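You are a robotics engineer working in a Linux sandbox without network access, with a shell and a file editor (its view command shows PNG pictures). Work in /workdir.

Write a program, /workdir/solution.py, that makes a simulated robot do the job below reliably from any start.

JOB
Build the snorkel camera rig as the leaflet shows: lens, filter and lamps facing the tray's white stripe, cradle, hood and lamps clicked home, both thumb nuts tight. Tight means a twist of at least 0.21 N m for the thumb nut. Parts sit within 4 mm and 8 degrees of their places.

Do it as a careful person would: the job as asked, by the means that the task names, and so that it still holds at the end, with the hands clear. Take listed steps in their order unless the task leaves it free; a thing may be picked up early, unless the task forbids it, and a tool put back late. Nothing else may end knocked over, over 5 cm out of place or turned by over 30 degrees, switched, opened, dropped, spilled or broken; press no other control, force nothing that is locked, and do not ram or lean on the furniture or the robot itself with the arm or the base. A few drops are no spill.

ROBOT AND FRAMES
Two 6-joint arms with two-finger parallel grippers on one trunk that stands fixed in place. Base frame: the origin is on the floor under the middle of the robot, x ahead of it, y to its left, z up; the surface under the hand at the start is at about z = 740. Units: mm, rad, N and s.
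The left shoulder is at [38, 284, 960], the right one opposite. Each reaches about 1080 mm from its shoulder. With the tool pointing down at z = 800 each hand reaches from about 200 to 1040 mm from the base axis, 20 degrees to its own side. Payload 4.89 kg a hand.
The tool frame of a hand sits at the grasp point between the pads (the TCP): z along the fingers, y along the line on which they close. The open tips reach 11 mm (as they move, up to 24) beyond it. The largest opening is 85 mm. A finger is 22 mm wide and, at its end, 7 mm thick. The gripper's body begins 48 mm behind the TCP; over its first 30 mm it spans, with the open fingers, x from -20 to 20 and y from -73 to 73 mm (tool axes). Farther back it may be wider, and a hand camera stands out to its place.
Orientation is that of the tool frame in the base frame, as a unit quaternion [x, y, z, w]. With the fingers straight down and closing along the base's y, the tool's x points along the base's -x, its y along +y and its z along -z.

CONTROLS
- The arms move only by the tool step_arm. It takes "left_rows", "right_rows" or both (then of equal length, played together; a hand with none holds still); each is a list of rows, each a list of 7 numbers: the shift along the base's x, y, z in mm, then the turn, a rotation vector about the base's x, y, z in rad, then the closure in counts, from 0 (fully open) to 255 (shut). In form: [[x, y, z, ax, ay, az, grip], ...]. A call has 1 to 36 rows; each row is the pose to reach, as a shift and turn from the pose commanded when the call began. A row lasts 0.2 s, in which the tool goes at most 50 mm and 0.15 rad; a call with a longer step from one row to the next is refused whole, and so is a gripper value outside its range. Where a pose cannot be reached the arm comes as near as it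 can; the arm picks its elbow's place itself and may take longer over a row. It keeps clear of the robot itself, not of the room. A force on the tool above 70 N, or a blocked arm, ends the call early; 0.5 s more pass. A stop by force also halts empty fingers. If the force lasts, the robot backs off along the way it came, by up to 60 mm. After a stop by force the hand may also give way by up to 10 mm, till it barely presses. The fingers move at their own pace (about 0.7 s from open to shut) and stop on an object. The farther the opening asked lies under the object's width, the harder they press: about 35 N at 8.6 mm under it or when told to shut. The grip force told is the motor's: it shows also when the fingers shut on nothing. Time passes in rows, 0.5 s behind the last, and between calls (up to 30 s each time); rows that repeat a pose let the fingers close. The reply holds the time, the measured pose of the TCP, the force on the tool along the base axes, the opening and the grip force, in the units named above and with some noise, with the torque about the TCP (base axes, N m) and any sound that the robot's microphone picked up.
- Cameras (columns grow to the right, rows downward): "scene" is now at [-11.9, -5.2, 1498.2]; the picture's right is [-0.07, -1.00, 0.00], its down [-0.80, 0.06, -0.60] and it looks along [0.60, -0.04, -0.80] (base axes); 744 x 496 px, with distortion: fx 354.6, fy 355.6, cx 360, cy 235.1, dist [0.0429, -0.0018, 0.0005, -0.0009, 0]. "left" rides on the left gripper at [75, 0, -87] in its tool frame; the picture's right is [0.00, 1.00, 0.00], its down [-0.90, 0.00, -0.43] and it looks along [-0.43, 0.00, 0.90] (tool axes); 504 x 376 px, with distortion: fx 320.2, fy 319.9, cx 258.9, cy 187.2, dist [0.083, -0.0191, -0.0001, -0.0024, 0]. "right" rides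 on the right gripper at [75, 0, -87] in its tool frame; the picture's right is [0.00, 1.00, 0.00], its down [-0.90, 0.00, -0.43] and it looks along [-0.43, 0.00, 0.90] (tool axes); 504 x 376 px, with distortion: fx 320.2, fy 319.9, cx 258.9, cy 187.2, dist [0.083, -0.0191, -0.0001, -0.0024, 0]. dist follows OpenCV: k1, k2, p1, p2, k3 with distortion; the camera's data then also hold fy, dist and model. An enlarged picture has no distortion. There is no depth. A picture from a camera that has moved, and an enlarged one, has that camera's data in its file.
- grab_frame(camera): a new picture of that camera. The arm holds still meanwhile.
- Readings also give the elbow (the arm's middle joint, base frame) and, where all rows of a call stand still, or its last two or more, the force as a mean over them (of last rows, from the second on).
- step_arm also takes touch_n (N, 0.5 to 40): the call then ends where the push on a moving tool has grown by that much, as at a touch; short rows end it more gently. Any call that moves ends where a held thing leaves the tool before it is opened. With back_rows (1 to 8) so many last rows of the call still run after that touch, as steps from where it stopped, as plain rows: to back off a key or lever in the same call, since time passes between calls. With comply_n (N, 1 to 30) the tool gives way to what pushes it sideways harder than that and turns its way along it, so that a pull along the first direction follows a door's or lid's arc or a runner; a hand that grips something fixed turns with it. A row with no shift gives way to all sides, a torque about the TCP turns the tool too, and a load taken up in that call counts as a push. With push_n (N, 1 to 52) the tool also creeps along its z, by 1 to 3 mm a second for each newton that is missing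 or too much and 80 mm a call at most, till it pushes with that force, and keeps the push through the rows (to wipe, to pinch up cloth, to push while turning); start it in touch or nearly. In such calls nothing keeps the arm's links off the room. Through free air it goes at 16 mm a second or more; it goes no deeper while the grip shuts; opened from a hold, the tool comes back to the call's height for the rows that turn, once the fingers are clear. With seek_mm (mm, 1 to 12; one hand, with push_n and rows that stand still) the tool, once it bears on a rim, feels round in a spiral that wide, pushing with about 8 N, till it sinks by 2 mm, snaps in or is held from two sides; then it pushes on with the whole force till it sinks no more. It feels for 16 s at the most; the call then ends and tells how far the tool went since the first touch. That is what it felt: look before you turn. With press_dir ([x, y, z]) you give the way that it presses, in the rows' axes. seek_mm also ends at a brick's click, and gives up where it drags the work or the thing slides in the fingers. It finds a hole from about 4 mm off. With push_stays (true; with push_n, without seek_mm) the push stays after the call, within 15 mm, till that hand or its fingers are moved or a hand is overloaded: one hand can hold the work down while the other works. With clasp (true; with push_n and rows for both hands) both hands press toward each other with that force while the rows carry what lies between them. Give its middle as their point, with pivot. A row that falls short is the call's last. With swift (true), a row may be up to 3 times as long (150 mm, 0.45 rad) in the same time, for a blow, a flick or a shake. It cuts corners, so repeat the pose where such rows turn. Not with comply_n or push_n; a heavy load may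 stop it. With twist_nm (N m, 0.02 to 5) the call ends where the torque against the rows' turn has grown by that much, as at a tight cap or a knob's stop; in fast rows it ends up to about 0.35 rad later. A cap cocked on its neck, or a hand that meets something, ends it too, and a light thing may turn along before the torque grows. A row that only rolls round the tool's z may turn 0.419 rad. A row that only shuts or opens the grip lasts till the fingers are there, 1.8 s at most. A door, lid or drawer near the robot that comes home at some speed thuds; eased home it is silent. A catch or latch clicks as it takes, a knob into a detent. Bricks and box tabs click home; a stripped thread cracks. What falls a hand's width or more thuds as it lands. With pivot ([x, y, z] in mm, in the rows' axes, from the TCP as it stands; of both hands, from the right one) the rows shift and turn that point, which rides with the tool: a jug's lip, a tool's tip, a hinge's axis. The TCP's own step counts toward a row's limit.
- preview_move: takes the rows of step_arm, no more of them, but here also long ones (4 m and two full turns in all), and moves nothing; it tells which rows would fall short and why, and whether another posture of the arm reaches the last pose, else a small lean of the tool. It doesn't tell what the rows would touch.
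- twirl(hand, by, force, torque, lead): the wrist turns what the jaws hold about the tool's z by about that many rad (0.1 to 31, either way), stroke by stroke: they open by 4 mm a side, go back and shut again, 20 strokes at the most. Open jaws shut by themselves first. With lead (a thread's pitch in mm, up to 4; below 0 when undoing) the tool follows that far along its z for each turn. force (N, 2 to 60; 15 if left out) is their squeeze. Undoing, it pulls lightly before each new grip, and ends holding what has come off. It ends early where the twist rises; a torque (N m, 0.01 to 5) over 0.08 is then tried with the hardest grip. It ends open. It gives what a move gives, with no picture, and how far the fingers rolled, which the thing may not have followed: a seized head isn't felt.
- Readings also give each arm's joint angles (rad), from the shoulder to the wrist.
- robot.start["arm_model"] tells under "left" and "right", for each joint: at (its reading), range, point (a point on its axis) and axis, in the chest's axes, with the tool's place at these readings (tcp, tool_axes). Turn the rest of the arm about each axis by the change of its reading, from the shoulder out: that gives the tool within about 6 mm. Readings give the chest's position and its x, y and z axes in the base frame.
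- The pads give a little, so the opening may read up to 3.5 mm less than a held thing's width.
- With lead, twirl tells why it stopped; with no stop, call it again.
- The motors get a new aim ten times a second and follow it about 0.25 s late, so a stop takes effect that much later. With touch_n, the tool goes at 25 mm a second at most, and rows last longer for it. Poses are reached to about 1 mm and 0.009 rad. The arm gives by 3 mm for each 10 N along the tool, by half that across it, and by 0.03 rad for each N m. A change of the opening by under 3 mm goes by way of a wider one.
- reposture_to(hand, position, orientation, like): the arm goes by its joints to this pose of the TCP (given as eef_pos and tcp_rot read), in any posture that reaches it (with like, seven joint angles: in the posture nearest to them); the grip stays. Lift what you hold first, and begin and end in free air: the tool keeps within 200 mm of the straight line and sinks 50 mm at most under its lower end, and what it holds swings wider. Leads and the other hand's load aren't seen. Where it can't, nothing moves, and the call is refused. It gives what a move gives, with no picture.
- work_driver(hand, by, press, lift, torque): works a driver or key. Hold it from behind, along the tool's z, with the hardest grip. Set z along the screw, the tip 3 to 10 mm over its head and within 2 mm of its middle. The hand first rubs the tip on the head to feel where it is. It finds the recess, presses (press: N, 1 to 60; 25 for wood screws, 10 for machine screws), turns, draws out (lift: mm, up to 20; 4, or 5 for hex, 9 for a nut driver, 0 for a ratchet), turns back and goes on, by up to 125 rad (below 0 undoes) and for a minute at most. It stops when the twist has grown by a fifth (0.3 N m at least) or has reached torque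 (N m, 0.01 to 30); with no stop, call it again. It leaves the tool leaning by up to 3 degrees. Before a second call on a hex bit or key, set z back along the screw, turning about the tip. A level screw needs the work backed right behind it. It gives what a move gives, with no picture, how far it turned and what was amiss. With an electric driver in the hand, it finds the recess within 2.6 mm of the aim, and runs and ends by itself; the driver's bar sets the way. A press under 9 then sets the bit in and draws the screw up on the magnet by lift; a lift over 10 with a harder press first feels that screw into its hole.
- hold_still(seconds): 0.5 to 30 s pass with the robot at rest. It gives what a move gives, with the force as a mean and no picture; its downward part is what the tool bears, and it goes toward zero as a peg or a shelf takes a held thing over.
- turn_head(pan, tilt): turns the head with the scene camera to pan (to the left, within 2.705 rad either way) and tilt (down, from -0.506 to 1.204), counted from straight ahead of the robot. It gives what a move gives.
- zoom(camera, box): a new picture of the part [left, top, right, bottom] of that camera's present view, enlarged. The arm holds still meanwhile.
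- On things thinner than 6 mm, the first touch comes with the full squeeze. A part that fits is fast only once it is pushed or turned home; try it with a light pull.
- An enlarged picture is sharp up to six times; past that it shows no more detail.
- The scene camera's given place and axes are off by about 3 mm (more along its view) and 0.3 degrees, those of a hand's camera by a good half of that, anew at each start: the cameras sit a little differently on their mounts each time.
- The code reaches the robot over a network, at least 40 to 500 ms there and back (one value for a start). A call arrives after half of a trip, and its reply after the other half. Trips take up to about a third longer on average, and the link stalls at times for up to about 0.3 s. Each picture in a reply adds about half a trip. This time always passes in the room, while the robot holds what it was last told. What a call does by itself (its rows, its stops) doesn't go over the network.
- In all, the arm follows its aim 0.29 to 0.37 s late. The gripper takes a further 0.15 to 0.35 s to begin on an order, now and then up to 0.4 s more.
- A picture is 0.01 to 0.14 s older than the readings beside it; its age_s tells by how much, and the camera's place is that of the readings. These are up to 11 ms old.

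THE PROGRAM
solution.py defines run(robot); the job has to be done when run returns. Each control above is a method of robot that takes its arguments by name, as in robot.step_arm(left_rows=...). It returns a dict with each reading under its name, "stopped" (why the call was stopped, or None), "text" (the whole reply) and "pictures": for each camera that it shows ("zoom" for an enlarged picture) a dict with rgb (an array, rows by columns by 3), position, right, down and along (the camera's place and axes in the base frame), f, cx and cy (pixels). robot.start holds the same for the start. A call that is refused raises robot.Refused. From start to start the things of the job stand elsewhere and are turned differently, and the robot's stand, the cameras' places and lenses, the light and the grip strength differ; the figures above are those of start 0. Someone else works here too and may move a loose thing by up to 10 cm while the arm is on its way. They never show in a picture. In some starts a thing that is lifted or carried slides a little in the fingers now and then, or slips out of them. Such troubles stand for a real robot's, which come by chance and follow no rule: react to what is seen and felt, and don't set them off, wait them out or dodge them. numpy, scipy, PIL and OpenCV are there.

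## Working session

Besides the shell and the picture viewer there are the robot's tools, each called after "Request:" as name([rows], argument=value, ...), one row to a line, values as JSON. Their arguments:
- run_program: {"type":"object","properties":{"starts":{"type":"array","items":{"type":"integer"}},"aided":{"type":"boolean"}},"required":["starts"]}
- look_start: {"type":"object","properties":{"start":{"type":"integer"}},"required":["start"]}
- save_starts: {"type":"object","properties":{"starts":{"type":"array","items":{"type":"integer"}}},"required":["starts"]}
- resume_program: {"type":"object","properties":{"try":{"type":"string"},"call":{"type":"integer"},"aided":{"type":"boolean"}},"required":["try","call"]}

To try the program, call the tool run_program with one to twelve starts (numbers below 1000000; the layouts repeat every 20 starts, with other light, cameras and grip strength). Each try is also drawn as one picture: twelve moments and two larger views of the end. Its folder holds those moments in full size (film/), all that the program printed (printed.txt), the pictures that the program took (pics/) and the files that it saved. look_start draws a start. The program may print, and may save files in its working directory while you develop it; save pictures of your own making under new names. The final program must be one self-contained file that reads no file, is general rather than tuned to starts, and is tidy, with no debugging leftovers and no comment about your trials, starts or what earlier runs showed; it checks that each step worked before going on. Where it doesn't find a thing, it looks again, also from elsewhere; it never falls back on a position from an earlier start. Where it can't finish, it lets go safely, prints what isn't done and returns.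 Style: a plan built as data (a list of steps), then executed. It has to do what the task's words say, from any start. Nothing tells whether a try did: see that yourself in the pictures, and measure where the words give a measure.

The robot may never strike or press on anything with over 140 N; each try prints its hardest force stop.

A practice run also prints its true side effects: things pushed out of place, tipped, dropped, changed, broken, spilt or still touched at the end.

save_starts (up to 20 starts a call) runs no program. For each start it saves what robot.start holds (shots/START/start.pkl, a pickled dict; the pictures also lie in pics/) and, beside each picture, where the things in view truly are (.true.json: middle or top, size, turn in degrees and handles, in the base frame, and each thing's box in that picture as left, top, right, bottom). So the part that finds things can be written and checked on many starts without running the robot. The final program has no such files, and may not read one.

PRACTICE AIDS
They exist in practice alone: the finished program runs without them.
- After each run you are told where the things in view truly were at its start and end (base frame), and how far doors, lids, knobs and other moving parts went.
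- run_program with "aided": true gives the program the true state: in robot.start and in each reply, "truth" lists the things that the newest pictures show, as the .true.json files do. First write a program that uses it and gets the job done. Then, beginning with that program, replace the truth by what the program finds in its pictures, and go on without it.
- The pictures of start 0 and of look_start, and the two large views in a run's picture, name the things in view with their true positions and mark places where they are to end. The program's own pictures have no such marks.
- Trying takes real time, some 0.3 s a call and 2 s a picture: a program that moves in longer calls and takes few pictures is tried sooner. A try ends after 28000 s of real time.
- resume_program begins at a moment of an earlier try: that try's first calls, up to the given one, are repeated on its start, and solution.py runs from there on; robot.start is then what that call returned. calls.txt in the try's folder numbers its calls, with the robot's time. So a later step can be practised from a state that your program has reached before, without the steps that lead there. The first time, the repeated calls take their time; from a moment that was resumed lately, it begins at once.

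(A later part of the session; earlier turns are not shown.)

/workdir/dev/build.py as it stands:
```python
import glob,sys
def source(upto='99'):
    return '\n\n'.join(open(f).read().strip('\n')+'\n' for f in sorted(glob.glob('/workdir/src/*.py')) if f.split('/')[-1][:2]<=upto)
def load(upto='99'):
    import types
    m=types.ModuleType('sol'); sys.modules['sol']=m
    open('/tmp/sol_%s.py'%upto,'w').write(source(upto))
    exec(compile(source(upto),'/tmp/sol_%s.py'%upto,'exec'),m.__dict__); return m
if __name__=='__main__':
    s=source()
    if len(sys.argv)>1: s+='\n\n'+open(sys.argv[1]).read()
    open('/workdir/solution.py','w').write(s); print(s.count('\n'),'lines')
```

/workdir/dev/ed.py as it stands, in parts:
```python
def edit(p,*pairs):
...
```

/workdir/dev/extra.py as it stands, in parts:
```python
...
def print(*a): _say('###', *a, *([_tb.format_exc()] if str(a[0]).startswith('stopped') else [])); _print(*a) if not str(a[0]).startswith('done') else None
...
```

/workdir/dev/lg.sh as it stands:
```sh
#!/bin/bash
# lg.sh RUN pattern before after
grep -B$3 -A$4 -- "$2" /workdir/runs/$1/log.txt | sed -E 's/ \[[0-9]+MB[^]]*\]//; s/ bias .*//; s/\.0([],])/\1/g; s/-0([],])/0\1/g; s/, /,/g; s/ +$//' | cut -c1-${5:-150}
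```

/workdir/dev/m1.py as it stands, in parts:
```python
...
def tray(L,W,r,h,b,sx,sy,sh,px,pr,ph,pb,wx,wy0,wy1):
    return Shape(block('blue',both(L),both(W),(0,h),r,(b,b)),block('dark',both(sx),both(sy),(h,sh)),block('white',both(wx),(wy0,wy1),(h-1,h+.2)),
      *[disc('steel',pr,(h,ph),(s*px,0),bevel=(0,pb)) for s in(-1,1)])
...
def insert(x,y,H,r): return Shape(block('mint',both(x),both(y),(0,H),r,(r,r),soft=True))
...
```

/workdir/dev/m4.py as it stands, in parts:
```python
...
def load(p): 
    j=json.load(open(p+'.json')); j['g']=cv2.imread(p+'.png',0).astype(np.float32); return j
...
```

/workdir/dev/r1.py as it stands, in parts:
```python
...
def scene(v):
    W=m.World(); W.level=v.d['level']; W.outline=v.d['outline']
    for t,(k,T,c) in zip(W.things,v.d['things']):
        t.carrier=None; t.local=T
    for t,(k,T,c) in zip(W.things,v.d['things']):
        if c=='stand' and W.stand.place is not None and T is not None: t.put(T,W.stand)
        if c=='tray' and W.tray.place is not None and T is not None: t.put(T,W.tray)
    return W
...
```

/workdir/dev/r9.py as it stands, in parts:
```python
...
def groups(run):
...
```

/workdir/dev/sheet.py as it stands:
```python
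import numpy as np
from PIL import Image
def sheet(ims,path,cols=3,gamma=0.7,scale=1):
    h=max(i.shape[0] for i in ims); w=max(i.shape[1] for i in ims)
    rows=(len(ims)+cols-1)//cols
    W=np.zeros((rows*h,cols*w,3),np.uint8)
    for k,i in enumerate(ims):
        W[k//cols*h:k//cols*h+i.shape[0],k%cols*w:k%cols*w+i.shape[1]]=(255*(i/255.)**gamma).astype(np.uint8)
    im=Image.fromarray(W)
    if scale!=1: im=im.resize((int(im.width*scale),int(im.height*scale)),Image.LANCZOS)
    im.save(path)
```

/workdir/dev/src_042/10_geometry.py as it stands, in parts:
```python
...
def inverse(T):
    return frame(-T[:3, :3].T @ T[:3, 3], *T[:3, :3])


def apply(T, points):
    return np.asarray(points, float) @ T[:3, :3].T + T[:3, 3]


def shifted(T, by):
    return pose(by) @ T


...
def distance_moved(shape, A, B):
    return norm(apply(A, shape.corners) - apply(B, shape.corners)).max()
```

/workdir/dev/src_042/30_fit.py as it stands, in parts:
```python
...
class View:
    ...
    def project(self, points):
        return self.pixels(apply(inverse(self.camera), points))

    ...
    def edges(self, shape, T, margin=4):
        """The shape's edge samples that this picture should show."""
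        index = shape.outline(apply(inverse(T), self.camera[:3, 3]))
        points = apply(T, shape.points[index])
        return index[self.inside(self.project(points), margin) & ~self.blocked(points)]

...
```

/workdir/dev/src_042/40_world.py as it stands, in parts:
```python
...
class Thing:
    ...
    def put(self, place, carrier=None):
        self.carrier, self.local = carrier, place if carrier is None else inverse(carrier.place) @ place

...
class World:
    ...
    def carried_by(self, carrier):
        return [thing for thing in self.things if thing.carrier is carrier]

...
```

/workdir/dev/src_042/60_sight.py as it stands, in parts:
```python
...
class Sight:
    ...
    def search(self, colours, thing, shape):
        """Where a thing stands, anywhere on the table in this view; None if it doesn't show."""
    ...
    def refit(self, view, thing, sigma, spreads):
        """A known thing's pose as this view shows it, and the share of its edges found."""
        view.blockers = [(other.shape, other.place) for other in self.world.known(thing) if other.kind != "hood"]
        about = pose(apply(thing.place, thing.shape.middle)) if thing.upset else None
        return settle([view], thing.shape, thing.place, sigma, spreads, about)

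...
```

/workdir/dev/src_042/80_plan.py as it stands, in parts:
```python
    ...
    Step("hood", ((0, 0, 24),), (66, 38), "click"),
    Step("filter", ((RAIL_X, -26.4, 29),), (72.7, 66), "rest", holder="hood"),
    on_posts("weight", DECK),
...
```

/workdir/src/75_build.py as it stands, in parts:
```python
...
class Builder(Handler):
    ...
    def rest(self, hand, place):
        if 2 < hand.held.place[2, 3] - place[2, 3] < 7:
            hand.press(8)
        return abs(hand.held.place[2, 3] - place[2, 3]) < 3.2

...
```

```bash
cd /workdir && sed -n '/^> calibrate/,/^> study\|^> pick/p' runs/043_start169/log.txt | tail -8 | cut -c1-250; awk '/^  10[0-9] |^  11[0-9] |^  12[0-9] |^  13[0-3] /{f=1} /^  134 /{f=0} f' runs/043_start169/log.txt | sed -E 's/ \[[0-9]+MB[^]]*\]//; s/ bias .*//; s/\.0([],])/\1/g; s/, /,/g' | cut -c1-150 | tail -42; dev/lg.sh 043_start169 "### insert: the insert does not go" 0 90 130 | grep  "insert"; cat dev/views.py | head -40; cat dev/q6.py
```

```text
  21 50s r n15 [507.8, -1.6, 958.6] F [1.0, 0.0, 1.0] w 85.3    
> locate right tray [322MB cpu 12]
  22 look locate bias [0.1, 0.8, 1.0]
     settle ['tray'] d [-0.01, -0.06, 0.0] [0.0, 0.0, 0.0] share 0.68 s 2.0
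    at [485.2, 12.3, 740.0, 68.2]
  23 look judge bias [0.1, 0.7, 1.0]
    [[0.64, 0.51, 1.2, 0.66, 0.29, 1.19, 0.0017, 0.0008, -0.0036], [-0.64, -0.51, -1.2, -1.31, 0.65, -3.41, -0.0003, -0.0038, 0.0006]] [486.32, 13.27, 740.38]
> study cradle [322MB cpu 13]
  111 look inspect
    round [775,378,766] True [776.1,379.2,766.5] up [0,0,1] x [0.26,-0.96,0] home [([772,377,766],-75,0)]
> pick insert left tilt 15 effort 4.0 w 31.2
  112 204s l n4 [776.9,379,875.1] F [1,1,-0] w 41.1    
> locate left stand
  113 look locate
     settle ['stand'] d [-0.01,0.26,0] [0,0,0.016] share 0.66 s 2.0
    at [756.1,373.4,740.4,-74.1]
     settle ['insert'] d [0.53,0.31,0] [0,0,0.001] share 0.71 s 0.5
  114 206s l n2 [772,377.9,874.3] F [0,0,-0] w 41.1    
  115 209s l n6 [770.8,377.2,815.1] F [0,-1,0] w 41.1  {'touch_n': 7}  
> confirm left stand
  116 look confirm
     settle ['stand'] d [0.58,-0.05,0] [0,0,-0.006] share 0.66 s 1.0
  117 211s l n3 [770.9,375.4,795.4] F [0,-0,-1] w 41.1  {'touch_n': 7}  
  118 212s l n1 [771.8,376.7,795.4] F [-1,-0,0] w 41.1    
  119 213s l n1 [771.8,376.4,795.3] F [1,0,-0] w 30.8    
> seat left insert
  120 215s l n5 [771.8,375.1,874] F [0,1,-0] w 30.8 insert@[441.76,-132.38,84.7]   
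  121 217s l n3 [772.8,377.1,942.4] F [-1,0,-2] w 30.8 insert@[443.99,-132.56,153.1]   
  122 221s l n18 [593.8,162.9,938.6] F [0,1,1] w 30.8 insert@[178.38,-46.08,149.3]   
  123 224s l n11 [498.6,45.6,939.1] F [1,0,0] w 30.8 insert@[33.77,-1.33,149.8]   
  124 225s l n3 [497.6,41.6,887] F [-1,-1,0] w 30.8 insert@[30.24,-1.42,97.7]   
> measure_hold left
  125 look measure_hold
     settle ['insert'] d [2.19,-0.65,-0.36] [-0,0.002,0.008] share 0.81 s 5
     settle ['insert'] d [0.52,0.04,-0.04] [-0.003,-0.001,-0.026] share 0.49 s 5
     settle ['insert'] d [1.36,-3.05,0.33] [-0.004,-0.005,-0.043] share 0.37 s 5
     settle ['insert'] d [0.48,0.35,-0.15] [0,0.001,0.002] share 0.81 s 0.4
> aim left
  126 look aim
     settle ['tray'] d [0.37,-0.85,0.22] [0,0,-0.003] share 0.84 s 0.6
  127 227s l n2 [496.6,44.8,888.2] F [0,-0,0] w 30.8 insert@[32.88,0.69,98.64]   
  128 230s l n11 [497.8,43.2,836.5] F [1,0,-0] w 30.8 insert@[31.84,-1.02,46.94] {'touch_n': 5}  
  129 232s l n2 [497.6,45.3,830.8] F [-0,-0,-0] w 30.8 insert@[33.82,-0.29,41.24] {'touch_n': 5}  
  130 234s l n11 [498.8,43.5,817.4] F [-0,0,2] w 30.8 insert@[32.6,-2.02,27.84] {'touch_n': 5} TOUCH 
  131 235s l n4 [498.8,43.4,817.4] F [1,-1,0] w 30.8 insert@[32.51,-2.06,27.84] {'touch_n': 5} TOUCH 
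  132 238s l n10 [499.1,43.2,817.3] F [-2,0,7] w 30.8 insert@[32.57,-2.38,27.74] {'push_n': 8}  
> lift left
> straighten
> tug
  133 246s l n35 [499.2,43.2,881.6] F [-1,-0,0] w 30.8 insert@[32.61,-2.13,92.04] {'touch_n': 6}  
### insert: the insert does not go onto its seat
  167 317s l n18 [579.1,213.6,902.4] F [1,0,-1] w 30.8 insert@[218.67,-14.18,112.67]
  168 319s l n6 [590.3,270.4,875.7] F [0,0,1] w 30.8 insert@[276.2,-0.81,85.9]
     settle ['insert'] d [2.42,-1.6,-0.27] [0.002,0.004,0.01] share 0.77 s 5
     settle ['insert'] d [-2.41,1.51,-0.32] [0.001,0.003,-0.053] share 0.62 s 5
     settle ['insert'] d [0.95,-3.82,-1.41] [0.014,0.015,-0.058] share 0.55 s 5
     settle ['insert'] d [0.04,-0.16,-0.2] [0.001,0.002,-0.001] share 0.76 s 0.4
  170 320s l n2 [589.6,268.6,874.8] F [0,0,0] w 30.8 insert@[274.18,-1.03,84.92]
  171 325s l n21 [591.7,269.7,793.1] F [0,0,2] w 30.8 insert@[276.39,-2.41,3.22] {'touch_n': 5} TOUCH
  172 326s l n4 [591.7,270,793.1] F [0,-1,1] w 30.8 insert@[276.29,-2.45,3.22] {'touch_n': 5} TOUCH
> find_part insert
> inspect insert
> study insert
> locate left insert
     settle ['insert'] d [0.04,0,0] [0,0,-0.004] share 0.78 s 2.0
> pick insert right tilt 0 effort 2.5 w 31.2
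> locate right insert
     settle ['insert'] d [0.01,-0.01,0] [0,0,0.002] share 0.76 s 2.0
> confirm right insert
     settle ['insert'] d [0.19,0.31,0] [0,0,-0.005] share 0.59 s 1.0
> seat right insert
  203 385s r n5 [589.2,270.5,877.2] F [0,0,0] w 30.5 insert@[277.4,-4.39,88.5]
  204 386s r n4 [589.4,269.3,994] F [0,0,-1] w 30.5 insert@[276.36,-5.02,205.3]
  205 390s r n15 [498.2,48.5,987.7] F [0,-1,0] w 30.5 insert@[33.59,0.52,199]
  206 392s r n4 [497.9,45.9,890] F [0,0,-1] w 30.5 insert@[31.2,0.2,101.29]
     settle ['insert'] d [-0.12,0.17,-0.21] [-0.002,0.005,0.009] share 0.85 s 5
     settle ['insert'] d [-0.16,0.09,-0.12] [0,0.002,0.002] share 0.85 s 0.4
  209 394s r n2 [499.8,46.9,889.3] F [0,0,1] w 30.5 insert@[32.66,-1.26,100.78]
  210 397s r n12 [498.2,46.9,833.3] F [1,0,0] w 30.5 insert@[32.07,0.2,44.78] {'touch_n': 5}
  211 398s r n2 [497.7,46.9,829.3] F [0,0,0] w 30.5 insert@[32.34,0.85,40.75] {'touch_n': 5}
  212 401s r n11 [500.6,47,812.9] F [0,0,0] w 30.5 insert@[33.26,-2.34,24.37] {'touch_n': 5} TOUCH
> is_seated right insert
     settle ['insert'] d [0.71,-0.61,0.54] [0,0,0] share 0.54 s 1
### done: insert
import pickle,glob,numpy as np,sys
sys.path.insert(0,'/workdir/dev')
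def load(m,path):
    d=pickle.load(open(path,'rb'))
    T=d['told']
    v=m.View(dict(right=T[:3,0],down=T[:3,1],along=T[:3,2],position=T[:3,3],rgb=d['rgb'],f=d['f'],cx=d['centre'][0]+.5,cy=d['centre'][1]+.5),d['mount'])
    v.camera=m.shifted(v.camera,d.get('offset',np.zeros(3)))
    v.fixtures=[(m.jaws(round(d['width'])),d['tool'])]
    v.d=d; v.name=path.split('/')[-1][:-4]
    return v
def run(m,r):
    return [load(m,p) for p in sorted(glob.glob(f'/workdir/runs/{r}/v*.pkl'))]
"""plain sheet of saved views: q6.py RUN:n RUN:n ..."""
import sys,pickle; sys.path.insert(0,'dev')
import sheet,numpy as np
ims=[]
for a in sys.argv[1:]:
    r,n=a.split(':'); ims.append((255*(pickle.load(open('runs/%s/v%04d.pkl'%(r,int(n)),'rb'))['rgb']/255)**.8).astype(np.uint8))
sheet.sheet(ims,'pics/q5.png',3,1)
```

```bash
cd /workdir && cat > dev/ends.py <<'E'
"""height of each part when let go at its seat, less the seat's"""
import re,glob,sys
S=dict(cradle=14,camera=24,insert=24,hood=24,filter=29,weight=14,grip=26,bar=98,float=108,nut=143.4,lamp=155)
for r in sys.argv[1:]:
  for f in sorted(glob.glob('runs/%s*/log.txt'%r)):
    out=[];last=None;cal=''
    for l in open(f):
        m=re.search(r's ([lr]) n\d+ .* (\w+)@\[.*?, .*?, (.*?)\]',l)
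        if m: last=m.groups()
        if l.startswith('    [[') and not cal: c=eval(l.strip().replace(']] [',']], [')); cal='off %.1f mz %.1f %.1f lv %.1f'%(c[0][0][2],c[0][0][5],c[0][1][5],c[1][2]-740)
        if l.startswith('> is_seated') and last: out.append('%s%s%.1f'%(last[1][:2],last[0].upper(),float(last[2])-S[last[1]]))
    print(f.split('/')[1][9:],cal,' '.join(out))
E
python dev/ends.py 043; python dev/q6.py 043_start169:76 043_start169:79 043_start169:125 043_start169:641 043_start169:644 043_start169:647
```

```text
136 off 0.6 mz 0.1 -3.7 lv 0.7 crL0.0 caL0.7 inL0.6 hoL-0.4 fiL2.0 weR14.1 weL0.5 grR0.1 grR0.4 baL-0.1 flR0.3 flR0.4 nuR0.1 nuR0.2 laR0.1 laR0.2
156 off 0.4 mz 1.1 -0.3 lv 0.5 crL0.8 caL0.5 inL0.3 hoL-0.1 fiL1.2 weL0.4 weR0.3 grR1.1 grL0.3 baL0.2 flR0.7 flR0.4 nuR0.1 nuR0.4 laR0.5 laR0.2
160 off 0.4 mz -4.3 2.6 lv 0.7 crL0.2 caL0.9 inL0.2 hoL-0.5 fiL0.9 weL0.4 weR-0.2 grR0.4 grL0.2 baL-0.7 flR0.8 flL-0.2 nuR0.1 nuL-0.3 laL-0.2 laR-0.4
164 off 0.7 mz 0.5 0.1 lv 0.4 crL0.6 caL1.7 inL3.1 hoL0.6 fiL1.2 weR0.2 weL0.2 grL1.2 grL1.0 baR-0.3 flL0.0 flR0.3 nuL1.4 nuR-0.1 laL0.4 laR-0.0
166 off 0.6 mz -1.0 -1.1 lv 0.2 crL0.9 caL0.4 inL0.9 hoL0.8 fiL1.3 weR-0.3 weR0.6 grR0.6 grR0.9 baL-0.1 flL0.6 flR0.1 nuR0.2 nuR0.2 laL0.0 laR0.5
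167 off 0.4 mz -0.3 -3.2 lv 0.8 crL0.4 caR0.6 inL0.2 hoL-0.2 fiL0.9 weR-0.1 weL-0.6 grR0.1 grL0.4 baR-0.6 flR0.2 flR-0.5 nuR0.2 nuR0.0 laR0.3 laR-0.1
168 off 0.5 mz 2.3 -1.1 lv 0.6 crL0.5 caL0.8 inL0.5 hoL0.2 fiL1.6 weR0.3 weL0.5 grR0.5 grR1.1 baL0.9 flL0.3 flR0.8 nuL-0.0 nuR0.4 laL-0.1 laR0.4
169 off 1.2 mz 1.2 -3.4 lv 0.4 crL0.6 caL0.9 inR0.4 hoR-0.4 fiL1.2 weL0.7 weR-0.2 grR0.3 grR0.1 baR0.3 baR0.3 flR0.3 flR0.0 nuR-0.3 nuR-0.2 laL0.1 laL0.2
170 off 0.7 mz -2.5 -2.6 lv 0.9 crR0.2 caL0.4 inL0.0 hoL0.1 fiL0.5 weR0.4 weR-0.0 grL0.1 grR0.1 baR-0.2 flR-0.0 flR-0.3 nuL0.2 nuR-0.4 laL-0.2 laR-0.4
171 off 0.4 mz -1.5 1.0 lv 0.8 crL4.3 caL0.6 inL0.2 hoL-0.2 fiL1.3 weL0.3 weR77.2 grL0.0 grR0.0 baR-0.2 flR0.1 flR0.4 nuR-0.1 nuR0.1 laL-0.4 laR0.2
176 off 0.6 mz -0.2 0.0 lv 0.7 crL0.3 caL0.5 inL0.2 hoL-0.5 fiL1.3 weR0.8 weL0.5 grR0.6 grR0.9 baR0.0 flR0.2 flR0.2 nuR-0.0 nuR0.1 laR0.2 laR0.5
216 off 0.5 mz 2.1 -1.7 lv 0.5 crL0.2 caL-0.1 inL0.3 hoL0.0 fiL1.4 weL0.7 weR-0.1 grR0.5 grR0.2 baL0.1 flR0.4 flR0.0 nuR-0.1 nuR0.3 laR0.2 laR0.0
```

View /workdir/pics/q5.png

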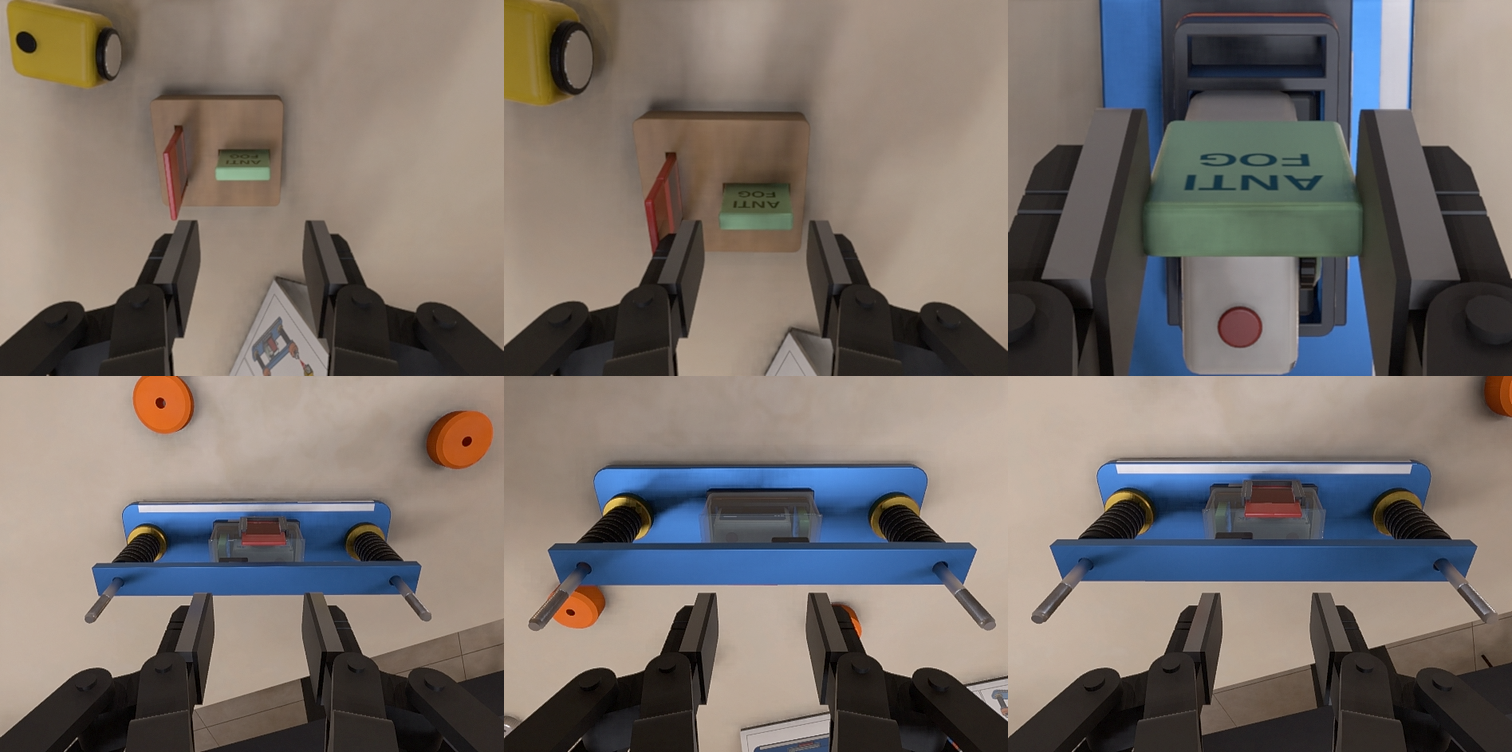

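```bash
cd /workdir && cat dev/r1.py | head -50; cat src/30_fit.py; sed -n 40,68p src/20_parts.py
```

```text
"""all locate views: prior-settled share / colour score, vs truth"""
import sys,glob; sys.path.insert(0,'dev')
import build,views,data,numpy as np
m=build.load()
def scene(v):
    W=m.World(); W.level=v.d['level']; W.outline=v.d['outline']
    for t,(k,T,c) in zip(W.things,v.d['things']):
        t.carrier=None; t.local=T
    for t,(k,T,c) in zip(W.things,v.d['things']):
        if c=='stand' and W.stand.place is not None and T is not None: t.put(T,W.stand)
        if c=='tray' and W.tray.place is not None and T is not None: t.put(T,W.tray)
    return W
def target(run,v):
    n=int(v.name[1:]); L=open('runs/%s/log.txt'%run).read().split('\n')
    i=[k for k,l in enumerate(L) if l.startswith('  %d look'%n)][0]
    j=[k for k in range(i) if L[k].startswith('> '+v.d['why'])][-1]
    w=L[j].split(); return w[3] if len(w)>3 and w[3][0]!='[' else None
def nearest(W,v,kind):
    c=v.at_height(v.size/2,760)
    return min([t for t in W.things if t.kind==kind and t.place is not None and (t.carrier is None)],key=lambda t:m.norm(t.place[:2,3]-c[:2]),default=None)
if __name__=='__main__':
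  for run in sys.argv[1:]:
    S=m.Sight(None,None,None)
    for v in views.run(m,run):
        if v.d['why']!='locate': continue
        W=S.world=scene(v); k=target(run,v); t=nearest(W,v,k)
        if t is None or k=='tray': continue
        sh=W.whole(t); c=S.colours(v.d['side'],v,W.known(t,*W.carried_by(t)))
        sp=np.array([3,2,1.2,.7])*max(v.reach(t.place[:3,3])/v.f,.6)
        T,share=m.settle([v],sh,t.place,(4,4,0,0,0,.1),sp); (sc,),(ar,)=c.score(sh,T[None])
        print(run[4:],v.name,k,'d %.1f share %.2f col %.2f sum %.2f'%(m.distance_moved(sh,T,t.place),share,sc/ar,sc/ar+3*share),flush=True)
# ----------------------------------------------------------------------------
# Fitting shapes to the edges in pictures
# ----------------------------------------------------------------------------

def sample(image, uv):
    uv = uv.astype(np.float32)
    flat = uv.reshape(-1, 2)
    rows = np.resize(flat, (-(-len(flat) // 1024), 1024, 2))
    values = cv2.remap(image, rows, None, cv2.INTER_LINEAR)
    return values.reshape(rows.size // 2, -1)[:len(flat)].reshape(*uv.shape[:-1], -1)


class View:
    """An enlarged picture (these have no distortion) with its camera's pose."""

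    def __init__(self, picture, mount=np.eye(4)):
        axes = np.column_stack([picture["right"], picture["down"], picture["along"]])
        self.told = frame(picture["position"], *Rotation.from_matrix(axes).as_matrix().T)
        self.camera = self.told @ mount
        self.rgb = np.asarray(picture["rgb"], np.float32)
        self.f, self.centre = picture["f"], np.array([picture["cx"], picture["cy"]]) - 0.5
        self.size = np.array(self.rgb.shape[1::-1])
        self.fixtures, self.blockers = [], []   # the robot and the things that may hide a shape, as (shape, pose)
        self._slopes = {}

    def pixels(self, local):
        return self.f * local[..., :2] / np.maximum(local[..., 2:], 1) + self.centre

    def project(self, points):
        return self.pixels(apply(inverse(self.camera), points))

    def reach(self, point):
        return norm(point - self.camera[:3, 3])

    def inside(self, uv, margin=0):
        return ((uv >= margin) & (uv <= self.size - 1 - margin)).all(-1)

    def at_height(self, uv, z):
        flat = (np.asarray(uv, float) - self.centre) / self.f
        rays = np.concatenate([flat, np.ones_like(flat[..., :1])], -1) @ self.camera[:3, :3].T
        return self.camera[:3, 3] + rays * (z - self.camera[2, 3]) / np.minimum(rays[..., 2:], -1e-3)

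    def silhouette(self, solid, T):
        mask = np.zeros(self.size[::-1], np.uint8)
        cv2.fillConvexPoly(mask, cv2.convexHull(self.project(apply(T, solid.corners)).clip(-2e4, 2e4).round().astype(np.int32)), 1)
        return cv2.dilate(mask, np.ones((3, 3))) > 0

    def shadow(self, capsules):
        mask = np.zeros(self.size[::-1], np.uint8)
        for a, b, radius in capsules:
            points = apply(inverse(self.camera), np.vstack([a + radius * DIRECTIONS, b + radius * DIRECTIONS]))
            if (points[:, 2] > 20).any():
                cv2.fillConvexPoly(mask, cv2.convexHull(self.pixels(points[points[:, 2] > 20]).round().astype(np.int32)), 1)
        return mask > 0

    def blocked(self, points):
        """Which of these points (base frame) lie behind a known thing."""
        hidden = np.zeros(len(points), bool)
        eye = self.camera[:3, 3]
        rays = unit(points - eye)
        for shape, T in self.fixtures + self.blockers:
            near = norm(np.cross(rays, apply(T, shape.middle) - eye)) < shape.radius
            if near.any():
                hidden[near] |= shape.hides(apply(inverse(T), points[near]), apply(inverse(T), eye), 0.0)
        return hidden

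    def edge_strength(self, uv, normals, blur):
        """How sharply the colour changes across (and not along) a line at these pixels: as such, and for its brightness."""
        if blur not in self._slopes:
            smooth = cv2.GaussianBlur(self.rgb, (0, 0), blur)
            self._slopes[blur] = [smooth] + [cv2.Sobel(smooth, -1, *order) * blur / 8 for order in ((1, 0), (0, 1))]
        colour, du, dv = (sample(image, uv) for image in self._slopes[blur])
        nu, nv = normals[..., :1], normals[..., 1:]
        across, along = du * nu + dv * nv, du * nv - dv * nu
        return norm(across), np.maximum(norm(across / (colour + 25)) - norm(along / (colour + 25)), 0)

    def edges(self, shape, T, margin=4):
        """The shape's edge samples that this picture should show."""
        index = shape.outline(apply(inverse(T), self.camera[:3, 3]))
        points = apply(T, shape.points[index])
        return index[self.inside(self.project(points), margin) & ~self.blocked(points)]

    def edge_lines(self, shape, seen_as, index):
        """Pixels, their normals and their lengths in mm, of edge samples of a shape posed in the camera's frame."""
        local = apply(seen_as, shape.points[index])
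        uv = self.pixels(local)
        along = self.pixels(local + 0.1 * shape.tangents[index] @ seen_as[:3, :3].T) - uv
        scale = local[:, 2] / self.f
        return uv, unit(along[:, ::-1] * (1, -1)), shape.lengths[index] * norm(along) * scale / 0.1, scale


class Match:
    """The picture's edges near those of a shape: for each sample, the peaks across its line."""

    def __init__(self, view, shape, seen_as, reach):
        self.view, self.shape = view, shape
        self.index = view.edges(shape, view.camera @ seen_as)
        self.uv, self.normals, self.weight, self.scale = view.edge_lines(shape, seen_as, self.index)
        self.peaks = self.strength = np.zeros((0, 1))
        if len(self.index):
            span = int(np.clip(reach / np.median(self.scale), 2, 40)) + 1
            steps = np.arange(-span, span + 1.0)
            slope, contrast = view.edge_strength(self.uv[:, None] + steps[:, None] * self.normals[:, None], self.normals[:, None], 1.0)
            before, at, after, contrast = slope[:, :-2], slope[:, 1:-1], slope[:, 2:], contrast[:, 1:-1]
            is_peak = (at > before) & (at >= after)
            between = (before - after) / np.minimum(2 * (before - 2 * at + after), -1e-6)
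            self.peaks = (steps[1:-1] + between * is_peak) * self.scale[:, None]
            self.strength = is_peak * contrast ** 2 / (contrast ** 2 + 0.04 ** 2)

    def offsets(self, seen_as):
        uv = self.view.pixels(apply(seen_as, self.shape.points[self.index]))
        return ((uv - self.uv) * self.normals).sum(1) * self.scale

    def pull(self, offsets, spread):
        """For each sample: how far off its edge lies (mm), and how sure that is (0 to 1)."""
        gaps = self.peaks - offsets[:, None]
        odds = self.strength * np.exp(-0.5 * (gaps / np.maximum(spread, 0.6 * self.scale[:, None])) ** 2)
        total = odds.sum(1)
        return (odds * gaps).sum(1) / (total + 1e-9), total / (total + 0.15)


def fit(sightings, sigma, spreads=(1.6, 0.9, 0.5, 0.3), start=None):
    """Finds the parameters x (prior: zero, with these sigmas) that best lay shapes on the pictures' edges.

    sightings(x) lists (view, shape, pose in the camera's frame). Returns x and the share of the edges found,
    in which those count extra that tell of the least certain parameter.
    """
    sigma = np.asarray(sigma, float)
    x = np.zeros(len(sigma)) if start is None else np.array(start, float)
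    found = 0.0
    for spread in spreads:
        matches = [Match(*seen, 2.5 * spread + 0.5) for seen in sightings(x)]
        weight = np.concatenate([m.weight for m in matches])
        if weight.sum() < 10:
            return x, 0.0

        def offsets(x):
            return [m.offsets(seen[2]) for m, seen in zip(matches, sightings(x))]

        here = np.concatenate(offsets(x))
        slopes = np.array([(np.concatenate(offsets(x + 1e-4 * d)) - here) / 1e-4 for d in np.eye(len(x))]).T
        for _ in range(5):
            gap, sure = np.concatenate([m.pull(o, spread) for m, o in zip(matches, offsets(x))], 1)
            weighted = slopes.T * weight * sure / (0.5 + spread) ** 2
            x = x + np.linalg.solve(weighted @ slopes + np.diag(sigma ** -2), weighted @ gap - x / sigma ** 2)
        overall, telling = weight @ sure / weight.sum(), slopes.T ** 2 * weight
        found = np.sqrt(overall * ((telling @ sure + overall / sigma ** 2) / (telling.sum(1) + sigma ** -2)).min())
    return x, found


def settle(views, shape, T, sigma, spreads, about=None):
    """Lays a shape on its edges; sigma is how far it may shift and turn, in its own frame or the given one."""
    about = T if about is None else about
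    free = np.flatnonzero(sigma)

    def moved(x):
        return about @ pose(*(x @ np.eye(6)[free]).reshape(2, 3)) @ inverse(about) @ T

    x, found = fit(lambda x: [(view, shape, inverse(view.camera) @ moved(x)) for view in views], np.array(sigma)[free], spreads)
    return moved(x), found


def trace(view, shape, T, reach, turn):
    """The pose within a reach and a turn of T, on the same level, whose outline lies on the clearest edges."""
    index = view.edges(shape, T, -np.inf)
    index = index[::len(index) // 100 + 1]
    normals = view.edge_lines(shape, inverse(view.camera) @ T, index)[1]
    shifts = np.arange(-reach, reach + 1, 5.0)
    scores, poses = [], []
    for angle in np.arange(-turn, turn, 5 / shape.radius):
        tried = T @ planar(grid(shifts, shifts, [angle]))
        uv = view.project(shape.points[index] @ tried[0, :3, :3].T + tried[:, None, :3, 3])
        strength = view.edge_strength(uv, normals, 2.0)[1] ** 2
        score = np.where(view.inside(uv, 4), strength / (strength + 0.02 ** 2), 0.5).mean(1)
        scores.append(score.max())
        poses.append(tried[score.argmax()])
    return poses[np.argmax(scores)]


def stitch(pictures):
    """One picture out of several enlarged ones of a camera that stood still."""
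    f = pictures[0]["f"]
    spans = np.array([(np.array([(0, 0), p["rgb"].shape[1::-1]]) - (p["cx"], p["cy"])) * f / p["f"] for p in pictures])
    low, high = spans[:, 0].min(0), spans[:, 1].max(0)
    size = tuple((high - low).astype(int))
    total, weight = 0.0, 1e-9
    for picture, span in zip(pictures, spans):
        scale = f / picture["f"]
        warp = np.column_stack([np.eye(2) * scale, span[0] - low + (scale - 1) / 2])
        inset = np.minimum.outer(*[np.minimum(np.arange(n), np.arange(n)[::-1]) for n in picture["rgb"].shape[:2]])
        share = cv2.warpAffine(inset.clip(0.01, 30).astype(np.float32) ** 2, warp, size)[..., None]
        total = total + share * cv2.warpAffine(picture["rgb"], warp, size, borderMode=cv2.BORDER_REPLICATE)
        weight = weight + share
    return dict(pictures[0], rgb=total / weight, cx=-low[0], cy=-low[1])
        block("dark", both(20.65, RAIL_X), (-29, -23.7), (5, 42), hollow=True),
        block("dark", both(16.2, RAIL_X), (-31, -23.6), (5, 42), hollow=True),
        block("dark", (8.25, 35.7), both(6.8), (48.7, 61.8), 1, (0, 1), soft=True)),
    "filter": Shape(
        block("red", both(19.5), both(1.5), (0.3, 39.5)),
        block("red", both(17), both(1.55), (3, 39.5)),
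        block("red", both(19.5), both(1.5), (39.5, 58))),
    "stand": Shape(block("wood", both(35.9), both(39.9), (0, 17.9), 4)),
    "weight": ring("brass", 21, 12, 1, 4.7),
    "grip": ring("dark", 14.5, 72, 2.1, 4.6),
    "bar": Shape(
        block("blue", both(138), both(14), (0, 10)),
        *[disc("blue", 5.1, (0, 10), (x, 0), hollow=True) for x in both(POST_X)]),
    "float": ring("orange", 26, 28, 3.8, 4.75),
    "nut": ring("steel", 15, 14, 1, 4.5),
    "lamp": Shape(
        disc("dark", 10.5, (0, 13.5)),
        block("yellow", both(17.8), both(21), (13.5, 43), 5.5, (5.5, 5.5), soft=True),
        disc("dark", 13, (-24.8, -21), (0, 28.3), axis=1),
        disc("white", 10.8, (-25, -24), (0, 28.3), axis=1),
        disc("dark", 4.9, (42, 43.9), (0, 10))),
}
SLOTS = {"filter": pose((0, -24.1, 6)), "insert": pose((0, 15.8, 6))}    # in the stand
WEIGHTS = {"bar": 1.5}  # N, where it counts beside a light pull
ROUND = ("weight", "grip", "float", "nut")
REVERSIBLE = (*ROUND, "bar")    # these look the same either way up
LETTERING = grid([4], np.arange(-10, 11, 1.5), [30, 32, 34]).reshape(-1, 3, 3)    # points on the insert's upper line of print
ALL_ROUND = np.radians(np.arange(0, 360, 15))
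SAME = {"bar": (0, np.pi), **dict.fromkeys(ROUND, ALL_ROUND)}   # the turns about z that leave a part as it was
```

```bash
cd /workdir && export OMP_NUM_THREADS=1 OPENBLAS_NUM_THREADS=1 && cat > dev/s1.py <<'E'
import sys; sys.path.insert(0,'dev')
from r1 import *
import sheet,cv2
ims=[]
S=m.Sight(None,None,None)
def ov(v,items,box,z=3):
    im=cv2.resize(v.rgb.astype(np.uint8),None,fx=z,fy=z,interpolation=cv2.INTER_CUBIC)
    for (sh,T),c in zip(items,[(255,0,0),(0,255,0)]):
        for p in v.project(m.apply(T,sh.points[v.edges(sh,T)])): cv2.circle(im,tuple(((p+.5)*z).astype(int)),1,c,-1)
    return im[box[1]*z:box[3]*z,box[0]*z:box[2]*z]
for n,k,box in ((641,'bar',(70,130,290,270)),(647,'bar',(20,120,240,260)),(76,'stand',(110,80,330,220)),(79,'stand',(110,110,330,250))):
    v=views.load(m,'runs/043_start169/v%04d.pkl'%n); W=S.world=scene(v); t=[t for t in W.things if t.kind==k][0]
    P,f=S.refit(v,t,(1,1,1,0,0,.02) if k=='bar' else m.LEVEL_MOVE,(1.6,1,.6)); print(n,f,(m.inverse(t.place)@P)[:3,3],t.local[:3,3])
    ims.append(ov(v,[(t.shape,t.place),(t.shape,P)],box))
sheet.sheet(ims,'pics/q5.png',2,1)
E
python dev/s1.py
```

```text
641 0.5628635123550838 [ 2.78350832 -2.64218381 -4.57616295] [ 0.  0. 98.]
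647 0.12265183122901648 [ 0.35379658 -4.31891271 -6.28672517] [ 0.  0. 98.]
76 0.5464785485233932 [ 0.77979849 -1.52779768  0.        ] [760.81625964 375.01282561 740.37542301]
79 0.7581003732924895 [ 0.34242181 -3.0692381   0.        ] [759.36428614 373.80963779 740.37542301]
```

View /workdir/pics/q5.png

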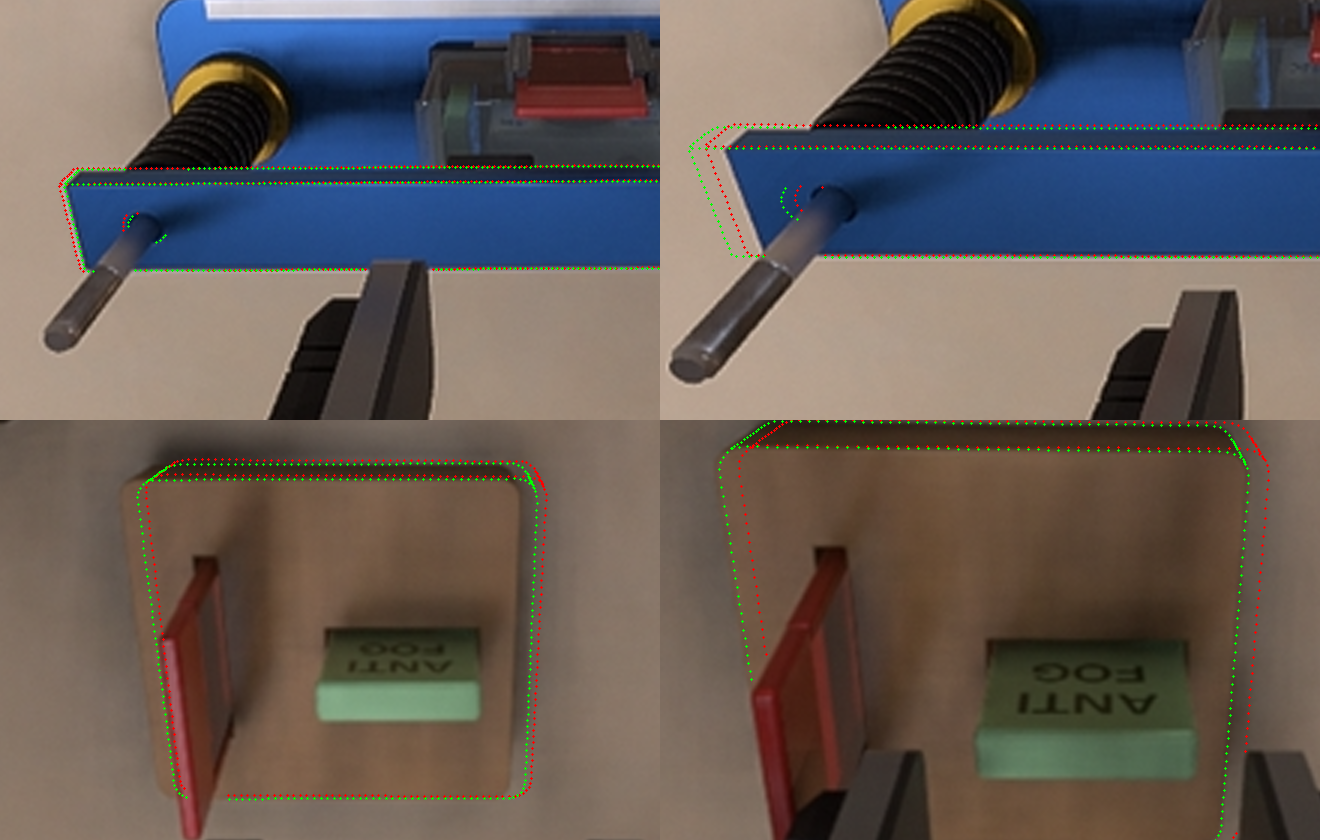

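```bash
cd /workdir && export OMP_NUM_THREADS=1 OPENBLAS_NUM_THREADS=1 && cat > dev/s2.py <<'E'
"""is_seated statistics: true seats, and the same with the model put too low (the part stands too high)"""
import sys,re,glob,pickle; sys.path.insert(0,'dev')
from r1 import *
S=m.Sight(None,None,None); R=[]
for f in sorted(glob.glob('runs/04[03]*/log.txt')+glob.glob('runs/035*/log.txt')):
    L=open(f).read().split('\n')
    for i,l in enumerate(L):
        if not l.startswith('> is_seated'): continue
        k=l.split()[3]; j=[j for j in range(i,i+12) if ' look ' in L[j]][0]; n=int(L[j].split()[0])
        v=views.load(m,f[:-7]+'v%04d.pkl'%n); W=S.world=scene(v)
        W.tray.put(S.refit(v,W.tray,3*m.LEVEL_MOVE,(2.5,1.6,1,.6,.4))[0])
        for t in [t for t in W.carried_by(W.tray) if t.kind==k][-1:]:
            loc=t.local.copy()
            for dz in (0,-12):
                t.local=m.shifted(loc,dz*m.Z)
                for name,sig in (('old',(1,1,1,0,0,.02)),('new',(1,1,0,0,0,.02))):
                    P,sh=S.refit(v,t,sig,(1.6,1,.6)); R.append((k,dz,name,m.distance_moved(t.shape,P,t.place),sh,f,n))
pickle.dump(R,open('dev/s2.pkl','wb'))
for k in dict.fromkeys(r[0] for r in R):
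    o='%-7s'%k
    for name in ('old','new'):
        a=np.array([r[3:5] for r in R if r[:3]==(k,0,name)]); b=np.array([r[3:5] for r in R if r[:3]==(k,-12,name)])
        ok=lambda a:((a[:,0]<4)&(a[:,1]>.3))
        o+=' | %s pass %d/%d d50 %.1f dmax %.1f shmin %.2f  wrong pass %d'%(name,ok(a).sum(),len(a),np.median(a[:,0]),a[:,0].max(),a[:,1].min(),ok(b).sum())
    print(o)
E
timeout 560 python dev/s2.py
```

```text
Traceback (most recent call last):
  File "/workdir/dev/s2.py", line 9, in <module>
    k=l.split()[3]; j=[j for j in range(i,i+12) if ' look ' in L[j]][0]; n=int(L[j].split()[0])
                                                               ~^^^
IndexError: list index out of range
```

```bash
cd /workdir && export OMP_NUM_THREADS=1 OPENBLAS_NUM_THREADS=1 && sed -i 's/range(i,i+12)/range(i,min(i+12,len(L)))/' dev/s2.py && timeout 560 python dev/s2.py
```

```text
cradle  | old pass 36/36 d50 1.8 dmax 3.0 shmin 0.53  wrong pass 35 | new pass 36/36 d50 0.8 dmax 1.2 shmin 0.51  wrong pass 35
camera  | old pass 36/36 d50 0.9 dmax 2.3 shmin 0.60  wrong pass 2 | new pass 36/36 d50 0.9 dmax 2.4 shmin 0.60  wrong pass 9
insert  | old pass 36/36 d50 0.7 dmax 1.4 shmin 0.41  wrong pass 27 | new pass 36/36 d50 0.7 dmax 1.4 shmin 0.41  wrong pass 27
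hood    | old pass 36/36 d50 1.2 dmax 2.3 shmin 0.46  wrong pass 6 | new pass 36/36 d50 0.5 dmax 1.3 shmin 0.44  wrong pass 1
filter  | old pass 36/36 d50 1.1 dmax 2.1 shmin 0.32  wrong pass 10 | new pass 36/36 d50 1.0 dmax 2.3 shmin 0.32  wrong pass 9
weight  | old pass 72/72 d50 1.1 dmax 2.4 shmin 0.69  wrong pass 0 | new pass 72/72 d50 0.5 dmax 1.4 shmin 0.69  wrong pass 0
grip    | old pass 72/72 d50 0.8 dmax 1.9 shmin 0.63  wrong pass 71 | new pass 72/72 d50 0.6 dmax 1.6 shmin 0.64  wrong pass 71
bar     | old pass 36/37 d50 1.2 dmax 8.0 shmin 0.11  wrong pass 0 | new pass 36/37 d50 0.9 dmax 5.7 shmin 0.11  wrong pass 0
float   | old pass 72/72 d50 0.7 dmax 1.6 shmin 0.65  wrong pass 0 | new pass 72/72 d50 0.7 dmax 1.8 shmin 0.65  wrong pass 1
nut     | old pass 72/72 d50 1.3 dmax 2.4 shmin 0.62  wrong pass 67 | new pass 72/72 d50 0.4 dmax 1.5 shmin 0.59  wrong pass 71
lamp    | old pass 72/72 d50 0.8 dmax 2.4 shmin 0.69  wrong pass 8 | new pass 72/72 d50 0.8 dmax 2.5 shmin 0.70  wrong pass 7
```

```bash
cd /workdir && grep -n "def will_do" -A8 src/31_paint.py; grep -n "will_do\|/ area" src/*.py; dev/lg.sh 043_start171 "> is_seated left cradle" 12 0 | grep -v look;  dev/lg.sh 043_start171 "### weight" 6 40 | grep -v "look\|settle" | tail -32
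```

```text
137:def will_do(score, area, share):
138-    return share > 0.42 and score / (area + 1e-9) + 4 * share > 2.4
139-
140-
141-def best(judged):
142-    return max(judged, key=lambda entry: entry[0])[1] if judged else None
143-
144-
145-def tumble(seen, shape, level):
src/31_paint.py:132:                if will_do(score, area, share):
src/31_paint.py:137:def will_do(score, area, share):
src/31_paint.py:196:        return (1 + score / area) * share if will_do(score, area, share) and can_lie(shape, T) else 0, T, area
     settle ['cradle'] d [-5.69,2.11,1.06] [-0.001,-0.01,0.209] share 0.49 s 5
     settle ['cradle'] d [2.65,0.47,-0.22] [-0.001,-0.004,0.001] share 0.56 s 0.4
> aim left
     settle ['tray'] d [-0.23,0.73,0.21] [0,0,0.001] share 0.82 s 0.6
  41 86s l n2 [580.8,-53.3,859.2] F [0,0,0] w 40.2 cradle@[0.02,1.53,82.51]
  42 89s l n12 [580.9,-52.6,801.5] F [0,0,-1] w 40.2 cradle@[-0.63,1.79,24.81] {'touch_n': 5}
  43 91s l n2 [579.8,-52.5,798.6] F [0,0,0] w 40.2 cradle@[-1.01,0.65,21.91] {'touch_n': 5}
  44 92s l n6 [579.1,-52.5,795] F [-1,0,-2] w 40.2 cradle@[-0.96,0.04,18.31] {'touch_n': 5} TOUCH {'heard': 'snap'}
  45 95s l n10 [579.2,-52.6,795] F [-6,5,6] w 40.2 cradle@[-0.85,0.01,18.31] {'push_n': 8}
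  46 97s l n1 [579.1,-52.6,795] F [0,0,1] w 48.1
  47 99s l n4 [579.6,-53.2,852] F [0,0,1] w 48.1
> is_seated left cradle
  185 350s r n1 [600.4,-169.3,856.8] F [0,0,0] w 50.1
### weight: the weight is no longer in the right hand
> recover
  186 351s r n2 [600.2,-169.4,867.1] F [-1,0,0] w 50.1
> survey
  187 353s r n3 [601.5,-168.2,939.8] F [0,0,1] w 50.1
  188 356s r n13 [399.9,-600.9,1080.6] F [0,0,1] w 50.1
    [('leaflet',[1001,43,741,-85]),('tray',[579,-53,741,-76]),('bar',[825,-138,741,83]),('stand',[720,233,741,-64]),('hood',[579,-53,765,-76]),('cradl
> measure_tray right
  194 364s r n14 [519.1,-66.9,1001.6] F [0,0,0] w 50.1
> find_part weight
> inspect weight
  196 368s r n14 [606,-128.2,900] F [0,0,-1] w 85.3
  198 373s r n14 [567.5,-175.5,897.6] F [0,0,0] w 85.3
  200 377s r n14 [620.4,-206.3,899] F [0,0,0] w 85.3
    round [607,-168,761] True [607.6,-167.7,760.4] up [-0.01,0,1] x [0.15,-0.99,-0.01] UPSET [([551,61,760],-30,0),([608,-167,760],-82,0)]
> resume weight weight
> pick weight right tilt -39 effort 1.4 w 42.0
  202 383s r n13 [582.9,-173.8,880] F [0,0,0] w 58.3
> confirm right weight
  204 386s r n6 [600.5,-169.7,957.3] F [0,1,0] w 58.3
  205 393s r n17 [601.4,-169.1,795.7] F [0,1,0] w 58.3  {'touch_n': 7}
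> confirm right weight
  207 394s r n2 [601.1,-168.4,779.1] F [1,0,0] w 58.3  {'touch_n': 7}
  208 396s r n1 [599.9,-169,780.2] F [0,-1,0] w 58.3
  209 398s r n1 [599.9,-169,780.2] F [0,-2,1] w 41.4
  210 400s r n1 [599.9,-169,780.1] F [0,1,0] w 50.1
  211 401s r n5 [599.6,-168.3,860.4] F [1,0,1] w 50.5
> is_seated right weight
> measure_tray right
  212 403s r n3 [600,-169.1,940.5] F [1,0,0] w 50.5
  213 406s r n6 [522.7,-66.7,1001.5] F [0,0,0] w 50.3
```

```bash
cd /workdir && export OMP_NUM_THREADS=1 OPENBLAS_NUM_THREADS=1 && python - <<'E'
import sys; sys.path.insert(0,'dev')
from ed import edit
edit('src/31_paint.py',('return share > 0.42 and score / (area + 1e-9) + 4 * share > 2.4','return share > 0.42 and score / (area + 1e-9) + 4 * share > 2.4'),
 ('return (1 + score / area) * share if','return (1 + score / (area + 1e-9)) * share if'))
edit('src/75_build.py',('place[2, 3]) < 3.2','place[2, 3]) < 4'))
edit('src/80_plan.py',('-26.4, 29)','-26.4, 29.8)'))
E
python dev/build.py && timeout 500 python dev/fake.py "[0,9]" q | tail -3; python dev/build.py dev/extra.py
```

```text
2190 lines
0  | sim 969 s, 314 calls, cpu 15 s
9  | sim 951 s, 318 calls, cpu 15 s
2256 lines
```

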